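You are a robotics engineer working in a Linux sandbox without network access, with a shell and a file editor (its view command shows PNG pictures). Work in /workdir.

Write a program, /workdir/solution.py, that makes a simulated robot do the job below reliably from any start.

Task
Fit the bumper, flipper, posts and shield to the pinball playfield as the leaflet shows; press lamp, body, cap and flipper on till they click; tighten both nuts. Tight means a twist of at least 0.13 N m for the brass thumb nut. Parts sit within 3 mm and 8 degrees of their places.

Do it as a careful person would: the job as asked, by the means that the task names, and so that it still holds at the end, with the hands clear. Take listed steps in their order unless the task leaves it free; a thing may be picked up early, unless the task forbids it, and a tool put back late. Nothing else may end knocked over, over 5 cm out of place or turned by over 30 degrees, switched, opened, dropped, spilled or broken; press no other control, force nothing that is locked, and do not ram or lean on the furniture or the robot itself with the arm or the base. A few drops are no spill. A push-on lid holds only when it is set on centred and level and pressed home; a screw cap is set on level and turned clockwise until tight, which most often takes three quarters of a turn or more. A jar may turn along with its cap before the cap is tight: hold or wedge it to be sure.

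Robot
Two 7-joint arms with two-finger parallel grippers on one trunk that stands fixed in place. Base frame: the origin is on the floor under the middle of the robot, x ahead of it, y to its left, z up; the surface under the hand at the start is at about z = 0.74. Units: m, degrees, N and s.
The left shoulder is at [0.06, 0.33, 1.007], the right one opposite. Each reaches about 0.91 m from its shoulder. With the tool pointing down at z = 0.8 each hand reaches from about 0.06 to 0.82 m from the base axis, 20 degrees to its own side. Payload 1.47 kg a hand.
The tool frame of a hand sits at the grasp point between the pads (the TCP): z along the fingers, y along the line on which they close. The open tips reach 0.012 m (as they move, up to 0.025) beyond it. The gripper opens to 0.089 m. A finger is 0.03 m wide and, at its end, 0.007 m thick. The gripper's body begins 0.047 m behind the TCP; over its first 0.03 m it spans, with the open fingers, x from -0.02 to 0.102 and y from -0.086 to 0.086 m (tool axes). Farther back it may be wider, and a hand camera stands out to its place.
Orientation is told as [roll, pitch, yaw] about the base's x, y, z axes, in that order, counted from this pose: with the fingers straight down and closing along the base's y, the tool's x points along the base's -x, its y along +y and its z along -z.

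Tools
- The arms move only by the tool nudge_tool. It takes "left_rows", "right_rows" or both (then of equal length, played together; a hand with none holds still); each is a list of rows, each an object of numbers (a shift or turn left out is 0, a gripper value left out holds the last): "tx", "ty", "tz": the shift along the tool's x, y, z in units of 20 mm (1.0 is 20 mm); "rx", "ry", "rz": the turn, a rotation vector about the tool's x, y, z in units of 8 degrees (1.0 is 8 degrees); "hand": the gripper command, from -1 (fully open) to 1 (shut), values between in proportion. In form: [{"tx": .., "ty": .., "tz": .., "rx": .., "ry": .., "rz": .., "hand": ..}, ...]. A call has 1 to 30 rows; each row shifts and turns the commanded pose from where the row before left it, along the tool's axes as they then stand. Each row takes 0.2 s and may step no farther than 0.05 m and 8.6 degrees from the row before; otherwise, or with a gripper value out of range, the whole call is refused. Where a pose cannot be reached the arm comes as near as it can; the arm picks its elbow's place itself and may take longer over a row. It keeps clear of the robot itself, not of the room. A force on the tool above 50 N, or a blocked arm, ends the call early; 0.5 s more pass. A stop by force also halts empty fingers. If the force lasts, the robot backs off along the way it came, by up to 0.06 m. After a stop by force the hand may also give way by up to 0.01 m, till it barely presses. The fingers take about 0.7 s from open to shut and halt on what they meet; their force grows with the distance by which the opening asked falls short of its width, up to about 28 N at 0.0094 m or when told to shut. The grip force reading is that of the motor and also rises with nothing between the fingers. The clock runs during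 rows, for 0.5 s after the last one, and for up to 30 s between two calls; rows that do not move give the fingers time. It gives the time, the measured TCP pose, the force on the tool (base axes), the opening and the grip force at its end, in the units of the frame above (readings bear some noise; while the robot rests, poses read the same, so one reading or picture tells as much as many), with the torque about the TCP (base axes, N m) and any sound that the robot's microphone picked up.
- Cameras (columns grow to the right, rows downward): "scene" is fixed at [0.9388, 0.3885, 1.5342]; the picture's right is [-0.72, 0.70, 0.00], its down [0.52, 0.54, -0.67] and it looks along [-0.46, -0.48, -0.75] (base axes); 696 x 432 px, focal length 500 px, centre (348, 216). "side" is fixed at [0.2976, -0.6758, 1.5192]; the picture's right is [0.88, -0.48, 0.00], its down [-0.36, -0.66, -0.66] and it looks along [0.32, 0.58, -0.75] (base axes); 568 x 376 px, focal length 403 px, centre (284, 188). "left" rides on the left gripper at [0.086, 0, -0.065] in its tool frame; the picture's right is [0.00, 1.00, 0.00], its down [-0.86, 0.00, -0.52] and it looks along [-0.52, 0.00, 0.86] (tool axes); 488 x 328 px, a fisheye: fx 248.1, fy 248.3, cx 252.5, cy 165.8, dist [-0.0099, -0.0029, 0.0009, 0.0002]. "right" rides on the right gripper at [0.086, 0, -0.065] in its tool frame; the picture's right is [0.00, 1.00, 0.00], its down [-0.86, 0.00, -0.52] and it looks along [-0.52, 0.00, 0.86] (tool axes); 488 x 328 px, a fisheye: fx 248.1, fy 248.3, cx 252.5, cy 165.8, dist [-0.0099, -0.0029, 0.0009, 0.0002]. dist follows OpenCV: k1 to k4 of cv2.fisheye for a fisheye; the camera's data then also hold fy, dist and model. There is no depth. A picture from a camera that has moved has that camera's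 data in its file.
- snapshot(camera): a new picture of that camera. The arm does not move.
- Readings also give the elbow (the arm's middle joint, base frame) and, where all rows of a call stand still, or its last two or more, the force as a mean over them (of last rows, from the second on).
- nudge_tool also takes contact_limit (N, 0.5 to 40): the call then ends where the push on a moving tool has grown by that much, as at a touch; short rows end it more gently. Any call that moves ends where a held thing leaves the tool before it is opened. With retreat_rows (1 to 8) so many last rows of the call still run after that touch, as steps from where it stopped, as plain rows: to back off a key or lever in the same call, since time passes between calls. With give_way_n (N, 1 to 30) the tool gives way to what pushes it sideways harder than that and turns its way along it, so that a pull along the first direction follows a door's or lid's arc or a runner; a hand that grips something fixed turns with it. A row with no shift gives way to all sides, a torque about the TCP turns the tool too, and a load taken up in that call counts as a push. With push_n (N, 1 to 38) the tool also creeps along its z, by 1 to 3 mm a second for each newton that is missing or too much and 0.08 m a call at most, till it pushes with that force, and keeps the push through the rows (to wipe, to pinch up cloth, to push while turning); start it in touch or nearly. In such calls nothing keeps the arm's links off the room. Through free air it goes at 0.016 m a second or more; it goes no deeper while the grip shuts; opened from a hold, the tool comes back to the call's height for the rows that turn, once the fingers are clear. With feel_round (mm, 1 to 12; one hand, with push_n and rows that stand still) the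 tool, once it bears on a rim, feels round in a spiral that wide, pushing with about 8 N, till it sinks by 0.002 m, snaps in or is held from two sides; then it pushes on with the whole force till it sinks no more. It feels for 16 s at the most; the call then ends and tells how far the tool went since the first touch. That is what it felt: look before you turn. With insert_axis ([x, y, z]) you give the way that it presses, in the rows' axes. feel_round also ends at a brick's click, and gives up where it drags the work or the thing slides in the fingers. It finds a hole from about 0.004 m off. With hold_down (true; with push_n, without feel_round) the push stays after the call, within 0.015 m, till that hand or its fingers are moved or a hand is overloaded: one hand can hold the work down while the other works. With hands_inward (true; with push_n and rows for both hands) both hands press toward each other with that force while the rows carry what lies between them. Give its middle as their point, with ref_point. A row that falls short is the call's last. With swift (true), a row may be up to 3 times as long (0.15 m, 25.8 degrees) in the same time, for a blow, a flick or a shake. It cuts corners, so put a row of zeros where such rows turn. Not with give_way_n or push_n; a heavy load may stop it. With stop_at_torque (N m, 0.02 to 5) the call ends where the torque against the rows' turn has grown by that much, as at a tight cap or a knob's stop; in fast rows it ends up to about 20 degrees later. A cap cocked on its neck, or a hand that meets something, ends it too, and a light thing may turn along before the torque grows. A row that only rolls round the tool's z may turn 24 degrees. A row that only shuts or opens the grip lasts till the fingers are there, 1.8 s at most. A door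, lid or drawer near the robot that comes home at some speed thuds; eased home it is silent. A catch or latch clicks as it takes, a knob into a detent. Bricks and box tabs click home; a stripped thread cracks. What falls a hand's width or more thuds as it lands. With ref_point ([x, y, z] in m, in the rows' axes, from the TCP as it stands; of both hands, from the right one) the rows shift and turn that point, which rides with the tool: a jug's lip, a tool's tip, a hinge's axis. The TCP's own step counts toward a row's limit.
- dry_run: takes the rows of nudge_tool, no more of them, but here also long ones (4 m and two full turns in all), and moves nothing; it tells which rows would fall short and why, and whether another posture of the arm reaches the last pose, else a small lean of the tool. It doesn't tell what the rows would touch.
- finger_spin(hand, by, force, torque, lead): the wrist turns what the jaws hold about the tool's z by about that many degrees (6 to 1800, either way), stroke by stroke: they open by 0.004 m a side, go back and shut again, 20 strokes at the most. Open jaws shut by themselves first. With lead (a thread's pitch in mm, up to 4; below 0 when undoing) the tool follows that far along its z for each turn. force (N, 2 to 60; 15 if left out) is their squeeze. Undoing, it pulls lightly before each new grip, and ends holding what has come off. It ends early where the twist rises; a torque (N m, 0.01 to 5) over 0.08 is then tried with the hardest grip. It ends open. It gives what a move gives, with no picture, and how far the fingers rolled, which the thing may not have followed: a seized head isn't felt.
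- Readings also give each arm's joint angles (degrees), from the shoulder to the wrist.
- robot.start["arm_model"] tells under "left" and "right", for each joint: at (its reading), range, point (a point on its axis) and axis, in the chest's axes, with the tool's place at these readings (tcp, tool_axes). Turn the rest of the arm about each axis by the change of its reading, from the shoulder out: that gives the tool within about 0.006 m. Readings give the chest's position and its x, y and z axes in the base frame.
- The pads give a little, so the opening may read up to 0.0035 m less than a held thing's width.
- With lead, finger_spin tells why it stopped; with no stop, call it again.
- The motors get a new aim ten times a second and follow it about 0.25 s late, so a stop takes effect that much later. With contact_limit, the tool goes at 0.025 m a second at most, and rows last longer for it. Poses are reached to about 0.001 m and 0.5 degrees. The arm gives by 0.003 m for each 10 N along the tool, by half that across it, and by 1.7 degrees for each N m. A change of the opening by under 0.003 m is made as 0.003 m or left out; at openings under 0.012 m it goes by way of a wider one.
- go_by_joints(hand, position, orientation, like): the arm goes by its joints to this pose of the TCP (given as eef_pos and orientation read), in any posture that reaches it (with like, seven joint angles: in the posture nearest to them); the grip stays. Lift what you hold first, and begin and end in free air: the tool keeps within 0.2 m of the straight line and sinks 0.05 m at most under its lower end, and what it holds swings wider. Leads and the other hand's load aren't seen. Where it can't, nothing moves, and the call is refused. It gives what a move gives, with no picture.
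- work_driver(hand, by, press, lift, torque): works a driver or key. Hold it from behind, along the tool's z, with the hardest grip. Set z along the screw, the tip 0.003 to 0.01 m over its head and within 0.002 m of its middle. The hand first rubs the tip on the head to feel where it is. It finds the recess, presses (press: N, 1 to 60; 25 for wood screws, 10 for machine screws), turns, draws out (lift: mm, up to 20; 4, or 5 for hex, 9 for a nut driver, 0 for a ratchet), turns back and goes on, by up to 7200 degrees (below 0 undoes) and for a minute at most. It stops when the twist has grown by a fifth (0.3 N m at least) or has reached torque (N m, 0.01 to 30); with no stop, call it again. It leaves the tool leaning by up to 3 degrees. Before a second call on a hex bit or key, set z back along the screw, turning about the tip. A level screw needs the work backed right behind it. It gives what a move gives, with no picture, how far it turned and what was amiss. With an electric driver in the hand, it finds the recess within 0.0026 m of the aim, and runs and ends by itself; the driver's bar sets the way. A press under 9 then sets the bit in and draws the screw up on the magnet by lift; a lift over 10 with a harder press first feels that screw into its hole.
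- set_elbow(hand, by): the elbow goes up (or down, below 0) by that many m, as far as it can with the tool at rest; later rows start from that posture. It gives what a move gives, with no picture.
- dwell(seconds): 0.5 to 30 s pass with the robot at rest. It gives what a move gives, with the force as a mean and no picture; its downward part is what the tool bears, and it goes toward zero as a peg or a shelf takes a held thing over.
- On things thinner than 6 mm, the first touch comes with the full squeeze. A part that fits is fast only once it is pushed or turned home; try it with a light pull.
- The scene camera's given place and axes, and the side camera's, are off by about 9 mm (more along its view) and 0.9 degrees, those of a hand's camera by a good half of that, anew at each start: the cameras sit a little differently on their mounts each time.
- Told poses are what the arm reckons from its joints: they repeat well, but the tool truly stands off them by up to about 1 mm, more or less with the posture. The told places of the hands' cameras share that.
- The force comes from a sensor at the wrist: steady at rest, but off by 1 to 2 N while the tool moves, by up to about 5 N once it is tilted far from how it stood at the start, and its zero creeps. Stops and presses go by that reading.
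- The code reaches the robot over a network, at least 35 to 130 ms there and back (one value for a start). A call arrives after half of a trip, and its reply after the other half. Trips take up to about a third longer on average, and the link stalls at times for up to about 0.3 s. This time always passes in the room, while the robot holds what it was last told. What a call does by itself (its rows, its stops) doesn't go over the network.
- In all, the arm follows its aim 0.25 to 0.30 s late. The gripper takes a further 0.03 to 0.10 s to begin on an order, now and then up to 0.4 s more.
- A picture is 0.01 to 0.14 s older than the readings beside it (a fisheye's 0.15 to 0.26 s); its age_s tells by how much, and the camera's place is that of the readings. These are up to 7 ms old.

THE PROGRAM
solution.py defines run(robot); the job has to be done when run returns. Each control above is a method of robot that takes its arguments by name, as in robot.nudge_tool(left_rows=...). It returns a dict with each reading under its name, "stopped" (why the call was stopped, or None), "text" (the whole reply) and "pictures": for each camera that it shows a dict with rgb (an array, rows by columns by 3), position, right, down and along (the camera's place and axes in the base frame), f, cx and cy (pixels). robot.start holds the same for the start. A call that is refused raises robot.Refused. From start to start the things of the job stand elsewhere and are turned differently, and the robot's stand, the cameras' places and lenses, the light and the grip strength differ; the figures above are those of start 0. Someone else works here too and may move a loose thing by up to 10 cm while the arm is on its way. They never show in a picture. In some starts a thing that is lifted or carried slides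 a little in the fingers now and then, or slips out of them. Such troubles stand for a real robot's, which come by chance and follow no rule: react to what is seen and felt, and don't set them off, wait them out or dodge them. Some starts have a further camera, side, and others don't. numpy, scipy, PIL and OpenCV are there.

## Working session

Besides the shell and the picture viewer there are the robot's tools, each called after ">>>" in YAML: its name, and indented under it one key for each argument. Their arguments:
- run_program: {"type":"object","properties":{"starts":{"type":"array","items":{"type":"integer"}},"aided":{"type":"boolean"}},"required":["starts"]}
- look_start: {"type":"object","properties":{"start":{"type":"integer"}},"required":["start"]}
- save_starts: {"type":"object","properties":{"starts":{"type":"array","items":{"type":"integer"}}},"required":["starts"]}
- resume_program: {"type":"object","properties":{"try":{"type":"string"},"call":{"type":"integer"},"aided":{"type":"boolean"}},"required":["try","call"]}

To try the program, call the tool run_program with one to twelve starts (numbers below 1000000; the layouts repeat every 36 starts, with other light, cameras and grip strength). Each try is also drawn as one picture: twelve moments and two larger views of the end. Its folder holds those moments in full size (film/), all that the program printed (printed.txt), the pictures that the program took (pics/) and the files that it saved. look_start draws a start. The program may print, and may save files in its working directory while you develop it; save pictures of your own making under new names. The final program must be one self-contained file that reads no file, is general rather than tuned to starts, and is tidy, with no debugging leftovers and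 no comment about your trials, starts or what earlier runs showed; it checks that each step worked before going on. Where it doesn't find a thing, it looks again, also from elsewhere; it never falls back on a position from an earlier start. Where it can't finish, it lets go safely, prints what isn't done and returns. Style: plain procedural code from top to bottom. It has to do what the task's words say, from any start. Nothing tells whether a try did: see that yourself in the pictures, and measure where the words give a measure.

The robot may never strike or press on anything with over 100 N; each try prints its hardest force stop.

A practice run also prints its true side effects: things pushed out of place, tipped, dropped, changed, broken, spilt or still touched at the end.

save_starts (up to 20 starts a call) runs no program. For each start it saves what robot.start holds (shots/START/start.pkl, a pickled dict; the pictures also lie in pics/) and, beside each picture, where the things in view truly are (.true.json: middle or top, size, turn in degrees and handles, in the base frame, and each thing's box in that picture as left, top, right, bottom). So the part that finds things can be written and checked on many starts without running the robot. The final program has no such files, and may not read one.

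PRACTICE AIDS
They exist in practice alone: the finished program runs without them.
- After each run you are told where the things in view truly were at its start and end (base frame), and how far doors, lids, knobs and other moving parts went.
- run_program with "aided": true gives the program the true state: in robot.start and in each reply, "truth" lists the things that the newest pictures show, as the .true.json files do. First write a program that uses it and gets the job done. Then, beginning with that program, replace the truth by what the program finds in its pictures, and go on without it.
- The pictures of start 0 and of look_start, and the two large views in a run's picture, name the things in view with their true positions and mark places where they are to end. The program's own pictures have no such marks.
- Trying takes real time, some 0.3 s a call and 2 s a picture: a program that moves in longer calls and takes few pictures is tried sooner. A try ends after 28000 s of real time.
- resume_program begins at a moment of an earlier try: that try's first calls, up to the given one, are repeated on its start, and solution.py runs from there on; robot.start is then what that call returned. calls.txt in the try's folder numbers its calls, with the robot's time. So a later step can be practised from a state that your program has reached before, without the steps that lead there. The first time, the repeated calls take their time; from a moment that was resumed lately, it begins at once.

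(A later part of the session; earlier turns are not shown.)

```bash
cd /workdir && sed -n 540,1110p solution.py
```

```text
# ---------------------------------------------------------------- the shapes of the parts

HOLES_MM = np.array(STUDS_MM) - np.mean(STUDS_MM, 0)


def loft(outline, *profile):
    """A surface swept round an outline, as facets and the edges between them.

    The profile lists (offset, height) in millimetres with the outside to its right;
    an offset of None is the outline's middle, and a word names the paint from there on.
    """
    points, normals = outline
    hoops, paints, paint = [], [], None
    for item in profile:
        if isinstance(item, str):
            paint = item
            continue
        hoop = lifted(0 * points + points.mean(0) if item[0] is None else points + item[0] * normals, item[1])
        count = int(np.linalg.norm(hoop - hoops[-1], axis=1).max() / 3) + 1 if hoops else 0
        hoops += list(np.linspace(hoops[-1], hoop, count + 1)[1:]) if hoops else [hoop]
        paints += [paint] * count
    corners = np.array(hoops) * MM
    round_steps = np.roll(corners, -1, 1) - corners
    middles = corners + round_steps / 2
    widths, lengths = (round_steps[1:] + round_steps[:-1]) / 2, np.diff(middles, axis=0)
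    facing = unit(np.cross(widths, lengths)).reshape(-1, 3)
    paints = np.repeat(paints, len(points))
    index = np.arange(len(facing)).reshape(-1, len(points))
    pairs = np.r_[np.c_[index[:-1].ravel(), index[1:].ravel()], np.c_[np.roll(index, 1, 1).ravel(), index.ravel()]]
    first, second = pairs.T
    return SimpleNamespace(
        centres=((middles[1:] + middles[:-1]) / 2).reshape(-1, 3), normals=facing, paints=paints,
        widths=widths.reshape(-1, 3), lengths=lengths.reshape(-1, 3),
        points=np.r_[middles[1:-1], (corners[1:] + corners[:-1]) / 2].reshape(-1, 3),
        tangents=np.r_[round_steps[1:-1], np.diff(corners, axis=0)].reshape(-1, 3), sides=facing[pairs],
        sharp=((facing[first] * facing[second]).sum(1) < 0.72) | (paints[first] != paints[second]))


def lathe(count, *profile, at=(0, 0)):
    return loft(arc(at, 0, count), *profile)


def joined(*shapes):
    return SimpleNamespace(**{key: np.concatenate([vars(shape)[key] for shape in shapes]) for key in vars(shapes[0])})


def ring_shape():
    pieces = [lathe(48, "steel", (17, 38.6), (17, 37.1), (28, 41.2), (28, 44.2), (17, 40.1), (17, 38.6))]
    for side in (-1, 1):
        ear = rounded_outline(side * np.array([(36.8, 3.7), (28, 3.7), (28, -3.7), (36.8, -3.7)]), (0.1,) * 4, 3)
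        pieces.append(loft(ear, "steel", (None, 41.5), (0, 41.5), (0, 44), (None, 44)))
        pieces.append(lathe(10, "steel", (0, 0), (1.3, 0.4), (2.2, 2), (2.2, 41.5), at=(side * 33, 0)))
    return joined(*pieces)


def shield_shape():
    plate = loft(rounded_outline(HOLES_MM, (10, 10, 10), 2.5), "orange", (None, 0), (0, 0), (0, 3), (None, 3))
    holes = [lathe(14, "orange", (3.5, 3), (3, 3), "dark", (3, 0), "orange", (3.5, 0), at=hole) for hole in HOLES_MM]
    tips = arc((0, 0), 1, 10)[0] * np.tile((12.7, 5), 5)[:, None]
    star = np.linspace(tips, np.roll(tips, -1, 0), 3, endpoint=False, axis=1).reshape(-1, 2)
    return joined(plate, *holes, loft((star, unit(star)), "orange", (0.5, 3.1), (0, 3.1), "white", (None, 3.1)))


SHAPES = {
    "spring": lathe(32, "steel", (9.1, 4), (9.1, 1.3), (9.35, 0.75), (9.9, 0.5), (10.45, 0.75), (10.7, 1.3),
                    (10.7, 7.7), (10.45, 8.25), (9.9, 8.5), (9.35, 8.25), (9.1, 7.7), (9.1, 4)),
    "skirt": lathe(48, "yellow", (8.7, 7), (13, 7), (25, 0), (27, 0), (27, 1), (13, 10), (13, 17), (8.7, 17), (8.7, 7),
                   (9, 7)),
    "ring": ring_shape(),
    "lamp": lathe(20, "brass", (0, 0), (3, 0), (3.7, 0.3), (4, 1), (4, 9.2), "amber", (6.4, 11.7), (6.4, 21),
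                  (5.5, 23.5), (3.2, 25.3), (0, 26)),
    "body": lathe(48, "white", (8.5, 8), (8.5, 0), (13, 0), (13, 10), (24.1, 15.8), (24.1, 31), (21.6, 31),
                  (21.6, 16), (7.1, 12.8), (7.1, 8)),
    "cap": lathe(48, "red", (0, 12), (18, 12), (18, 0), (21, 0), (21, 5.5), (27.8, 5.5), (27.8, 14.6), (23, 18.4),
                 (15, 20.1), "white", (8.9, 20.1), "blue", (0, 20.1)),
    "flipper": joined(
        loft(rounded_outline(((0, 0), (58, 0)), (10.5, 5), 2.5), "white", (None, 0), (0, 0), (0, 3.2),
             "red", (1.4, 4.2), (2, 6), (2, 12.4), (1.4, 14.2), (0, 15.2),
             "white", (0, 19.8), (-0.6, 21.4), (-2, 22), (None, 22)),
        lathe(14, "dark", (2.9, -0.1), (3.4, -0.1), "white", (3.9, -0.1))),
    "post": lathe(24, "green", (3, 0), (7.6, 0), (7, 11.5), "steel", (8.1, 12.2), (8.6, 13.6), (8.1, 15), (6.7, 15.7),
                  "green", (6.5, 24), (3, 24), "dark", (3, 20)),
    "shield": shield_shape(),
    "nut": lathe(32, "dark", (2.3, 3), (2.3, 0), "brass", (6, 0), (6, 4), (10, 4), (10, 13), (2.3, 13), "dark", (2.3, 10)),
}
PINS = joined(
    lathe(24, "white", (8, 0), (8, 21), "brass", (6.3, 21), (6.3, 33), (4.45, 33), (4.45, 25), at=BUMPER_MM),
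    lathe(12, "steel", (3.2, 1), (3.2, 17), (0, 17), at=SHAFT_MM),
    *(lathe(10, "steel", (2, 0), (2, top), (0, top), at=stud) for stud, top in zip(STUDS_MM, (30, 36, 36))))
LEAFLET = loft(rounded_outline(((0, -210), (297, -210), (297, 210), (0, 210)), (0.1,) * 4, 8),
               "white", (0, -1), (0, 0), (-2, 0))
LEAFLET_SLOPE = turn("y", -63.2)


def screened(shape, pose, others):
    """The shape with the facets of other placed shapes added, which then hide some of it."""
    shape = SimpleNamespace(**vars(shape))
    for other, place in others:
        local = inverse(pose) @ place
        shape.centres = np.r_[shape.centres, apply(local, other.centres)]
        for key in ("normals", "widths", "lengths"):
            vars(shape)[key] = np.r_[vars(shape)[key], vars(other)[key] @ local[:3, :3].T]
    return shape


def seen_edges(shape, eye):
    """Which edges of a shape show as outline or crease from a point in the shape's frame."""
    rays = unit(eye - shape.points)
    front = np.einsum("esk,ek->es", shape.sides, rays) > 0
    chosen = np.flatnonzero((front[:, 0] != front[:, 1]) | (shape.sharp & front.any(1)))
    return chosen[~hidden(shape, shape.points[chosen], eye)]


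def hidden(shape, points, eye):
    """Which points the shape covers as seen from the eye."""
    facets = ((eye - shape.centres) * shape.normals).sum(1) > 0
    centres, normals = shape.centres[facets], shape.normals[facets]
    rays = unit(eye - points)
    depth = ((centres * normals).sum(1) - points @ normals.T) / np.maximum(rays @ normals.T, 1e-6)
    hit = depth > 1.5 * MM
    for side in (shape.widths[facets], shape.lengths[facets]):
        hit &= abs(points @ side.T + depth * (rays @ side.T) - (centres * side).sum(1)) < 0.52 * (side ** 2).sum(1)
    return hit.any(1)


def outline_in(view, shape, pose):
    """The edges of a placed shape in a view: points in the shape's frame, pixels, directions and weights."""
    chosen = seen_edges(shape, apply(inverse(pose), view.pose[:3, 3]))
    points = shape.points[chosen]
    pixels = project(view, apply(pose, points))
    runs = project(view, apply(pose, points + shape.tangents[chosen])) - pixels
    return points, pixels, unit(runs), np.linalg.norm(runs, axis=1)


# ---------------------------------------------------------------- fitting shapes to pictures

def grain(view):
    """For each pixel the doubled angle of its edge, as a vector that fades where there is only noise."""
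    if view.grain is None:
        smooth = cv2.GaussianBlur(view.rgb, (0, 0), 0.7)
        dx, dy = (cv2.Scharr(smooth, -1, i, 1 - i, scale=1 / 32) for i in (1, 0))
        xx, xy, yy = (dx * dx).sum(-1), (dx * dy).sum(-1), (dy * dy).sum(-1)
        floor = 15 + 4 * np.median((xx + yy)[view.clear > 0])
        view.grain = np.dstack([yy - xx, -2 * xy]) * (view.clear / (xx + yy + floor))[..., None]
    return view.grain


def edge_scores(view, shape, pose, offsets=np.zeros((1, 3))):
    """How well the picture's edges follow the shape's, for each of some shifts of it; 1 is best."""
    points, _, along, weights = outline_in(view, shape, pose)
    doubled = np.c_[along[:, 0] ** 2 - along[:, 1] ** 2, 2 * along.prod(1)] * (weights / (weights.sum() + 1e-9))[:, None]
    return np.einsum("nek,ek->n", sample(grain(view), project(view, apply(pose, points) + offsets[:, None])), doubled)


def search_shape(views, shape, poses, span, step):
    """The best level shift of each of some poses, as (score, pose) with the best first."""
    offsets = plane_grid((-span, -span), (span + step / 2,) * 2, step).reshape(-1, 3)
    offsets = offsets[np.linalg.norm(offsets, axis=1) <= span + step / 2]
    found = []
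    for pose in poses:
        scores = np.mean([edge_scores(view, shape, pose, offsets) for view in views], 0)
        found.append((scores.max(), frame(offsets[scores.argmax()]) @ pose))
    return sorted(found, key=lambda item: -item[0])


def find_shape_edges(view, shape, pose, reach):
    """The picture's edges next to those of the placed shape."""
    points, pixels, along, weights = outline_in(view, shape, pose)
    across = along[:, ::-1] * (-1, 1)
    offsets = np.arange(-reach - 2, reach + 2.01, 0.25)
    line = pixels[:, None] + offsets[:, None] * across[:, None]
    colours = sample(view.rgb, line[:, :, None] + np.arange(-1, 2)[:, None] * along[:, None, None]).mean(2)
    response = np.linalg.norm(4 * gaussian_filter1d(colours, 2.4, axis=1, order=1), axis=2)[:, 8:-8]
    offsets = offsets[9:-9]
    before, top, after = response[:, :-2], response[:, 1:-1], response[:, 2:]
    appeal = (top >= before) * (top >= after) * top / (top + 15) / (1 + (offsets / reach) ** 2 * 3)
    best = np.arange(len(points)), appeal.argmax(1)
    offset = offsets[best[1]] + 0.125 * (before - after)[best] / np.minimum((before - 2 * top + after)[best], -1e-6)
    trust = (appeal[best] > 0) * top[best] ** 2 / (top[best] ** 2 + 100) * (sample(view.clear, line).min(1) > 0.9)
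    found = pixels + offset[:, None] * across
    beside = abs(found @ along.T - (pixels * along).sum(1)) < weights / 2 + 0.2
    nearer = abs(found @ across.T - (pixels * across).sum(1)) < abs(offset)[:, None] - 0.3
    trust *= ~(beside & nearer & (abs(along @ along.T) > 0.9)).any(1)
    return points, found, across, np.sqrt(trust * np.minimum(weights, 4) / 4)


def fit_shape(views, shape, pose, slack, about):
    """Refines a pose; slack tells how far it may be off along and round the axes of the frame about."""
    local = inverse(about) @ pose
    x = np.zeros(6)
    for reach in (3, 2, 1.5):
        edges = [find_shape_edges(view, shape, about @ twist(x) @ local, reach) for view in views]

        def costs(x):
            moved = about @ twist(x) @ local
            terms = [x / slack]
            for view, (points, pixels, across, weights) in zip(views, edges):
                misses = ((project(view, apply(moved, points)) - pixels) * across).sum(1)
                terms.append(weights * soften(misses * 3 / reach))
            return np.concatenate(terms)

        x = least_squares(costs, x, method="lm", max_nfev=70).x
    pose = about @ twist(x) @ local
    return np.mean([edge_scores(view, shape, pose)[0] for view in views]), pose


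# ---------------------------------------------------------------- colours

# Ranges of hue, saturation and brightness; a paint may have two.
PAINTS = {
    "wood": [(24, 40, 0.17, 0.56, 70, 300)],
    "yellow": [(41, 66, 0.15, 2, 60, 300)],
    "amber": [(23, 37, 0.56, 2, 110, 300)],
    "orange": [(14, 30, 0.56, 2, 90, 300), (14, 25.5, 0.15, 2, 140, 300)],
    "brass": [(30, 64, 0.56, 2, 30, 300), (39, 64, 0.15, 2, 60, 300)],
    "red": [(-20, 13, 0.25, 2, 40, 300)],
    "green": [(95, 175, 0.2, 2, 20, 300)],
    "blue": [(200, 245, 0.15, 2, 40, 300)],
    "white": [(-99, 400, -1, 0.2, 70, 300)],
    "dark": [(-99, 400, -1, 2, -20, 110)],
}


def paint_map(view, paint):
    """How well each pixel matches a paint, from 0 to 1; steel is what is paler than the wood round it."""
    if paint not in view.paints:
        hue, saturation, brightness = cv2.split(cv2.cvtColor(cv2.GaussianBlur(view.rgb, (0, 0), 0.8), cv2.COLOR_RGB2HSV))
        if paint == "steel":
            match = within(saturation / wood_level(view, saturation), -1, 0.68, 0.25)
            match = cv2.morphologyEx(match, cv2.MORPH_TOPHAT, np.ones((45, 45)))
        else:
            hue = (hue + 60) % 360 - 60
            match = np.max([within(hue, *limits[:2], 3) * within(saturation, *limits[2:4], 0.08)
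                            * within(brightness, *limits[4:], 20) for limits in PAINTS[paint]], 0)
        view.paints[paint] = np.uint8(255 * match)
    return view.paints[paint] / np.float32(255)


def within(values, low, high, softness):
    return np.clip(np.minimum(values - low, high - values) / softness + 0.5, 0, 1)


def wood_level(view, values):
    """What an image's values are on the bare table round each pixel."""
    wood = paint_map(view, "wood") + 1e-4

    def spread(image):
        small = cv2.resize(image, None, fx=0.125, fy=0.125, interpolation=cv2.INTER_AREA)
        return cv2.resize(cv2.GaussianBlur(small, (0, 0), 4), image.shape[::-1]) + 0.02 * image.mean()

    return spread(values * wood) / spread(wood) + 1e-3


def against_wood(view):
    """The logarithm of each pixel's colour over that of the bare table round it."""
    return np.dstack([np.log(channel / wood_level(view, channel)) for channel in cv2.split(view.rgb + 8)])


def paint_share(view, shape, pose):
    """The share of a placed shape's visible surface that shows its own paint."""
    eye = apply(inverse(pose), view.pose[:3, 3])
    areas = (np.cross(shape.widths, shape.lengths) * unit(eye - shape.centres)).sum(1)
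    facets = np.flatnonzero(areas[:len(shape.paints)] > 0)[::3]
    facets = facets[~hidden(shape, shape.centres[facets], eye)]
    pixels = project(view, apply(pose, shape.centres[facets]))
    matches = sum(sample(paint_map(view, paint), pixels) * (shape.paints[facets] == paint) for paint in set(shape.paints))
    return matches @ areas[facets] / (areas[facets].sum() + 1e-12)


# ---------------------------------------------------------------- the table as a map

MAP_STEP = 0.003


def block(pose, half, radius=0.0):
    """An obstacle: a box round the pose, widened in its x and y by a radius."""
    return SimpleNamespace(pose=pose, half=np.array(half, float), radius=radius)


def to_cells(points):
    return (np.asarray(points)[..., :2] - WORK_LOW) / MAP_STEP


def shadow(view, points, z):
    """The map cells at a height that lie behind the hull of some points in a view."""
    eye = view.pose[:3, 3]
    cast = eye + (points - eye) * ((eye[2] - z) / np.maximum(eye[2] - points[:, 2:], 0.01))
    return cv2.convexHull(np.int32(to_cells(cast).round()))


def mosaic(job, views, images, height=0.0, screens=None):
    """The views' images of the table blended onto a level map, and where it is seen well enough.

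    What the screens cover is left out.
    """
    grid = plane_grid(WORK_LOW, WORK_HIGH, MAP_STEP, TABLE_Z + height)
    screens = screens_of(job) + [part_points(part) for part in job.parts] if screens is None else screens
    total, weights = 0.0, 1e-9
    for view, image in zip(views, images):
        pixels = project(view, grid)
        rays = view.pose[:3, 3] - grid
        weight = np.float32((sample(view.clear, pixels) > 0.99) * (0.3 * rays[..., 2] / (rays ** 2).sum(-1)) ** 3)
        weight *= sample(job.table, to_cells(grid - rays * height / rays[..., 2:]))
        for points in screens:
            cv2.fillConvexPoly(weight, shadow(view, points, TABLE_Z + height), 0)
        weight = cv2.erode(weight, np.ones((3, 3)))
        total = total + sample(np.atleast_3d(image), pixels) * weight[..., None]
        weights = weights + weight
    seen = weights > 0.005
    return np.squeeze(total * (seen / weights)[..., None]), seen


def peaks(values, spacing, count, least):
    """The places of a map's highest peaks."""
    values, found = values.copy(), []
    while len(found) < count and values.max() > least:
        cell = cv2.minMaxLoc(values)[3]
        found.append(WORK_LOW + np.array(cell) * MAP_STEP)
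        cv2.circle(values, cell, int(spacing / MAP_STEP), 0, -1)
    return found


def find_leaflets(job, views):
    """The poses of the leaflets' lower edges, with x leading away from the robot."""
    paper, _ = mosaic(job, views, (paint_map(view, "white") - paint_map(view, "wood") for view in views))
    half = int(0.26 / MAP_STEP) * MAP_STEP
    cells = plane_grid((-half, -half), (half + MAP_STEP / 2,) * 2, MAP_STEP)
    yaws, scores = np.arange(-40, 41, 2), []
    for yaw in yaws:
        x, y, _ = np.moveaxis(apply(turn("z", -yaw), cells), -1, 0)
        inside, beside = abs(y) < 0.21, abs(abs(y) - 0.225) < 0.015
        strips = ((abs(x - 0.008) < 0.008) & inside, (abs(x + 0.008) < 0.008) & inside, (abs(x - 0.01) < 0.01) & beside)
        kernel = sum(share * strip / strip.sum() for share, strip in zip((0.5, -0.4, -0.1), strips))
        scores.append(cv2.filter2D(paper, -1, kernel, borderType=cv2.BORDER_CONSTANT))
    best_yaw = yaws[np.argmax(scores, 0)]
    leaflets = []
    for place in peaks(np.max(scores, 0), 0.4, 3, 0.4):
        pose = upright(*place, TABLE_Z, sample(np.float32(best_yaw), to_cells(place)))
        near = [view for y in (-0.21, 0.21) for view in best_views(views, apply(pose, (0, y, 0)), 0.04, 3)]
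        poses = [pose @ turn("z", yaw) @ LEAFLET_SLOPE for yaw in np.arange(-5, 5.1, 0.5)]
        leaflets.append(search_shape(near, LEAFLET, poses, 0.018, 0.0015)[0][1] @ inverse(LEAFLET_SLOPE))
    return leaflets


def screens_of(job):
    """The corners of the playfield's plate, of its two rails and of the leaflets."""
    x, y = BOARD_HALF + 0.002
    boxes = [((-x, -y, -0.013), (x, y, 0))] + [((end * x, -y, -BOARD_TOP), (end * (x - 0.016), y, 0)) for end in (-1, 1)]
    wedge = [(x, y, z) for y in (-0.213, 0.213) for x, z in ((-0.004, 0), (0.135, 0.267), (0.195, 0))]
    return [apply(job.board, box_points(*box, 1)) for box in boxes] + [apply(leaflet, wedge) for leaflet in job.leaflets]


def off_board(board, points):
    """How far points lie outside the playfield's outline; below zero inside it."""
    return (abs(apply(inverse(board), points)[..., :2]) - BOARD_HALF).max(-1)


def find_table(job, views):
    """The map cells of the table top round the playfield."""
    wood, _ = mosaic(job, views, (paint_map(view, "wood") for view in views))
    wood = cv2.morphologyEx(np.uint8(wood > 0.3), cv2.MORPH_OPEN, np.ones((7, 7)))
    outline = max(cv2.findContours(wood, cv2.RETR_EXTERNAL, cv2.CHAIN_APPROX_SIMPLE)[0], key=cv2.contourArea)
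    table = cv2.fillConvexPoly(0 * wood, cv2.convexHull(outline), 1)
    x, y, _ = np.moveaxis(plane_grid(WORK_LOW, WORK_HIGH, MAP_STEP), -1, 0)
    return table * (abs(y - job.board[1, 3]) < PATCH_HALF) * (x < 1.0)


# ---------------------------------------------------------------- finding the parts

def part_kind(count, paint, middle, size, tilts, fallen, period, least):
    """How a part is found.

    Its paint shows over a size round its middle. It is laid out at one of the tilts and may fall to the others.
    It looks the same after a turn by the period (0: round), and a sight scores at least so much.
    """
    return SimpleNamespace(count=count, paint=paint, middle=np.array(middle) * MM, size=size * MM,
                           tilts=tilts, fallen=fallen, period=period, least=least)


KINDS = {
    "cap": part_kind(1, "red", (0, 0, 16), 56, (0,), (180,), 0, 0.4),
    "skirt": part_kind(1, "yellow", (0, 0, 7), 54, (0,), (180, 131), 0, 0.4),
    "shield": part_kind(1, "orange", (0, 0, 3), 56, (0,), (180,), 360, 0.4),
    "body": part_kind(1, "steel", (0, 0, 24), 48, (0,), (55, 90, 180), 0, 0.4),
    "flipper": part_kind(1, "steel", (22, 0, 20), 30, (0,), (90, -90, 180), 360, 0.4),
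    "post": part_kind(3, "green", (0, 0, 15), 17, (0,), (90, 180), 0, 0.2),
    "nut": part_kind(2, "brass", (0, 0, 10), 20, (0,), (90, 180), 0, 0.3),
    "lamp": part_kind(1, "amber", (0, 0, 17), 14, (90,), (), 0, 0.2),
    "ring": part_kind(1, "steel", (0, 0, 42), 56, (57, 36, 0), (180,), 180, 0.2),
    "spring": part_kind(1, "steel", (0, 0, 5), 22, (0,), (90,), 0, 0.2),
}
REST_HEIGHT = 0.018


def resting(name, place, yaw, tilt, height=0.0):
    """The pose of a part that lies with its middle over a place, on something of that height."""
    pose = turn("z", yaw) @ turn("x", tilt)
    middle = apply(pose, KINDS[name].middle)
    return shift(*place[:2] - middle[:2], TABLE_Z + height - apply(pose, SHAPES[name].points)[:, 2].min()) @ pose


def rest_poses(name, place, tilt, height, step=15):
    yaws = range(0, 360 if tilt % 180 else max(KINDS[name].period, 1), step)
    return [resting(name, place, yaw, tilt, height) for yaw in yaws]


def best_views(views, point, radius, count, screens=()):
    """The views that show a spot best."""
    rim = point + lifted(arc((0, 0), radius, 12)[0])

    def worth(view):
        ray = view.pose[:3, 3] - point
        shown = sample(view.clear, project(view, rim))
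        for points in screens:
            hull = shadow(view, points, point[2])
            shown = shown * [cv2.pointPolygonTest(hull, tuple(cell), False) < 0 for cell in to_cells(rim)]
        return shown.mean() ** 4 * max(ray[2], 0) ** 0.5 / np.linalg.norm(ray) ** 1.5

    ranked = sorted(((worth(view), view) for view in views), key=lambda item: -item[0])
    return [view for value, view in ranked[:count] if value >= 0.4 * ranked[0][0]]


def likeness(views, shape, pose, weight=0.8):
    """How much the views look like a shape at a pose, from its edges and, by a weight, its paint."""
    return np.mean([edge_scores(view, shape, pose)[0] * (1 - weight * (1 - paint_share(view, shape, pose)))
                    for view in views])


def fit_part(views, name, pose, slack):
    """Refines a loose part's pose; gives (likeness, pose), with the x axis level where the part is round."""
    about = upright(*apply(pose, KINDS[name].middle), heading(pose[:, 0]))
    _, pose = fit_shape(views, SHAPES[name], pose, slack, about)
    if KINDS[name].period == 0 and abs(pose[2, 2]) < 0.99:
        pose = pose @ turn("z", heading(pose[2, :2]) - 90)
    return likeness(views, SHAPES[name], pose, 0.3 if name == "ring" else 0.8), pose


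def sight(views, name, poses, span, step):
    """The best fit of a resting part near some poses, as (likeness, pose)."""
    spin = 10 if KINDS[name].period or abs(poses[0][2, 2]) < 0.9 else 0.1
    slack = (4, 4, 0.1, 2 if name == "ring" else 0.1, 0.1, spin)
    rough = search_shape(views[:2], SHAPES[name], poses, span, step)[:4]
    return max((fit_part(views, name, pose, slack) for _, pose in rough), key=lambda fit: fit[0])


def leaned(views, name, rest):
    """The best fit of a part that leans on something beside a resting pose; it scores only if the lean is plain."""
    shape, pose = SHAPES[name], rest
    for size in (1.0, 0.5):
        about = upright(*apply(pose, KINDS[name].middle), heading(pose[:, 0]))
        changes = itertools.product((0,), (0,), (-3, 0, 3, 6, 9), (-10, 0, 10), (-10, 0, 10), (0,))
        leans = [about @ twist(size * np.array(change)) @ inverse(about) @ pose for change in changes]
        _, pose = search_shape(views, shape, leans, 0.006 * size, 0.001)[0]
        score, pose = fit_part(views, name, pose, (3, 3, 3, 6, 6, 6))
    heights, before = (apply(placed, shape.points)[:, 2] for placed in (pose, rest))
    plain = heights.min() > before.min() - 2.5 * MM and abs(heights - before).max() > 4 * MM
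    return (score - 0.07) * plain, pose


def part_points(part):
    return apply(part.pose, SHAPES[part.name].points)


def find_kind(job, views, name, height, astray):
    """Sights of a kind of part that lies at a height over the table.

    One that is astray may lie any way up, and so it counts for less if it is seen from one side only.
    """
    kind = KINDS[name]
    thin = name == "ring"
    level = apply(resting(name, np.zeros(2), 0, kind.tilts[0], height), kind.middle)[2]
    screens = screens_of(job)[3 * (height == BOARD_TOP):]
    paint, _ = mosaic(job, views, (paint_map(view, kind.paint) for view in views), level - TABLE_Z,
                      screens + [part_points(part) for part in job.parts])
    if height == BOARD_TOP:
        paint *= off_board(job.board, plane_grid(WORK_LOW, WORK_HIGH, MAP_STEP)) < 0
    paint = cv2.morphologyEx(paint, cv2.MORPH_TOPHAT, np.ones((7 if thin else int(kind.size / MAP_STEP) + 3,) * 2))
    width = 0.35 * kind.size / MAP_STEP
    blobs = cv2.GaussianBlur(paint, (0, 0), width) - 0.8 * cv2.GaussianBlur(paint, (0, 0), 2.2 * width)
    found = []
    for place in peaks(blobs, max(0.6 * kind.size, 0.025), kind.count + 7, max(0.005, 0.15 * blobs.max())):
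        span = 0.036 if thin else 0.002 + 0.35 * kind.size + 0.004 * astray
        if any(score > 0.33 and np.linalg.norm(apply(pose, kind.middle)[:2] - place) < span for score, pose in found):
            continue
        near = best_views(views, np.r_[place, level], 0.5 * kind.size, 3, screens)
        stereo = np.ptp(unit([view.pose[:3, 3] - (*place, level) for view in near]), axis=0).max() > 0.15
        fits = [sight(near, name, rest_poses(name, place, tilt, height), span, min(0.002, span / 9))
                for tilt in kind.tilts + kind.fallen * astray]
        best = max(score for score, _ in fits)
        if stereo and (astray or thin) and 0.04 < best < 0.6:
            fits += [leaned(near, name, pose) for score, pose in fits if score > 0.4 * best]
        score, pose = max(fits, key=lambda fit: fit[0])
        found.append((score * (0.6 if astray and not stereo else 1.0), pose))
        if sum(score > 0.5 for score, _ in found) >= missing(job, name) + 2 * (kind.count > 1):
            break
    return found


def middle_of(part):
    return apply(part.pose, KINDS[part.name].middle)


def overlapping(part, others):
    """Whether a part would share its place with one of the others."""
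    points = part_points(part)[::5]
    return any((KDTree(part_points(other)).query(points)[0] < 0.004).mean() > 0.25 for other in others)


def pierces(board, part):
    """Whether a part would have to pass through the playfield's plate."""
    points = part_points(part)
    return ((off_board(board, points) < -0.003) & (abs(points[:, 2] - board[2, 3] + 0.008) < 0.004)).any()


def spot_parts(job, views, name, astray):
    """What may be the missing parts of a kind in some views; each has a score and a doubt.

    The doubt comes from earlier misses there, and from the playfield's print, whose lines may look like a part's.
    """
    heights = {REST_HEIGHT * (name == "shield"), *(0.0, BOARD_TOP) * astray} if views else ()
    sights = [SimpleNamespace(name=name, pose=pose, score=score)
              for height in heights for score, pose in find_kind(job, views, name, height, astray) if score > 0.07]
    for part in sights:
        part.doubt = 0.12 * sum(np.linalg.norm(miss[:2, 3] - middle_of(part)[:2]) < 0.03 for miss in job.misses)
        part.doubt += 0.15 * (off_board(job.board, middle_of(part)) < 0)
    return [part for part in sights if not pierces(job.board, part)]


def accept(job, sights, caution=0.0):
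    """Adds the sights that are sure enough to the known parts, while any are missing; gives the others, best first."""
    doubtful = []
    for part in sorted(sights, key=lambda part: part.doubt - part.score):
        if not missing(job, part.name) or overlapping(part, job.parts):
            continue
        if part.score > KINDS[part.name].least + (caution and caution + part.doubt):
            job.parts.append(part)
            job.clutter = beside(part, job.clutter, 0.008)
        elif not overlapping(part, doubtful):
            doubtful.append(part)
    return doubtful


def beside(part, points, distance):
    """Those of some points that lie below a part or, as seen from above, at least a distance from it."""
    own = part_points(part)
    return points[(KDTree(own[:, :2]).query(points[:, :2])[0] > distance) | (points[:, 2] < own[:, 2].min() - 0.004)]


def missing(job, name):
    return KINDS[name].count - sum(part.name == name for part in job.parts)


def find_clutter(job, views):
    """Points over whatever else lies on the table."""
    ratios, _ = mosaic(job, views, map(against_wood, views), 0.015)
    grid = plane_grid(WORK_LOW, WORK_HIGH, MAP_STEP, TABLE_Z + 0.019)
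    odd = np.uint8((abs(ratios.mean(-1)) + 1.5 * np.ptp(ratios, axis=-1) > 0.27) & (off_board(job.board, grid) > 0.016))
    odd = cv2.morphologyEx(cv2.morphologyEx(odd, cv2.MORPH_CLOSE, np.ones((3, 3))), cv2.MORPH_OPEN, np.ones((4, 4)))
    for outline in cv2.findContours(odd, cv2.RETR_EXTERNAL, cv2.CHAIN_APPROX_SIMPLE)[0]:
        if min(cv2.minAreaRect(outline)[1]) * MAP_STEP < 0.06:
            mirrored = np.int32(np.round(2 * np.array(cv2.minEnclosingCircle(outline)[0]))) - outline
            cv2.fillConvexPoly(odd, cv2.convexHull(np.r_[outline, mirrored]), 1)
    points = grid[odd > 0]
    for part in job.parts:
        points = beside(part, points, 0.003)
    for shield in (part for part in job.parts if part.name == "shield"):
        rest = shield.pose[:3, 3] + plane_grid((-0.014, -0.014), (0.015, 0.015), 2 * MM, -0.008).reshape(-1, 3)
        points = np.vstack([points[np.linalg.norm(points - shield.pose[:3, 3], axis=1) > 0.055], rest])
    return points
```

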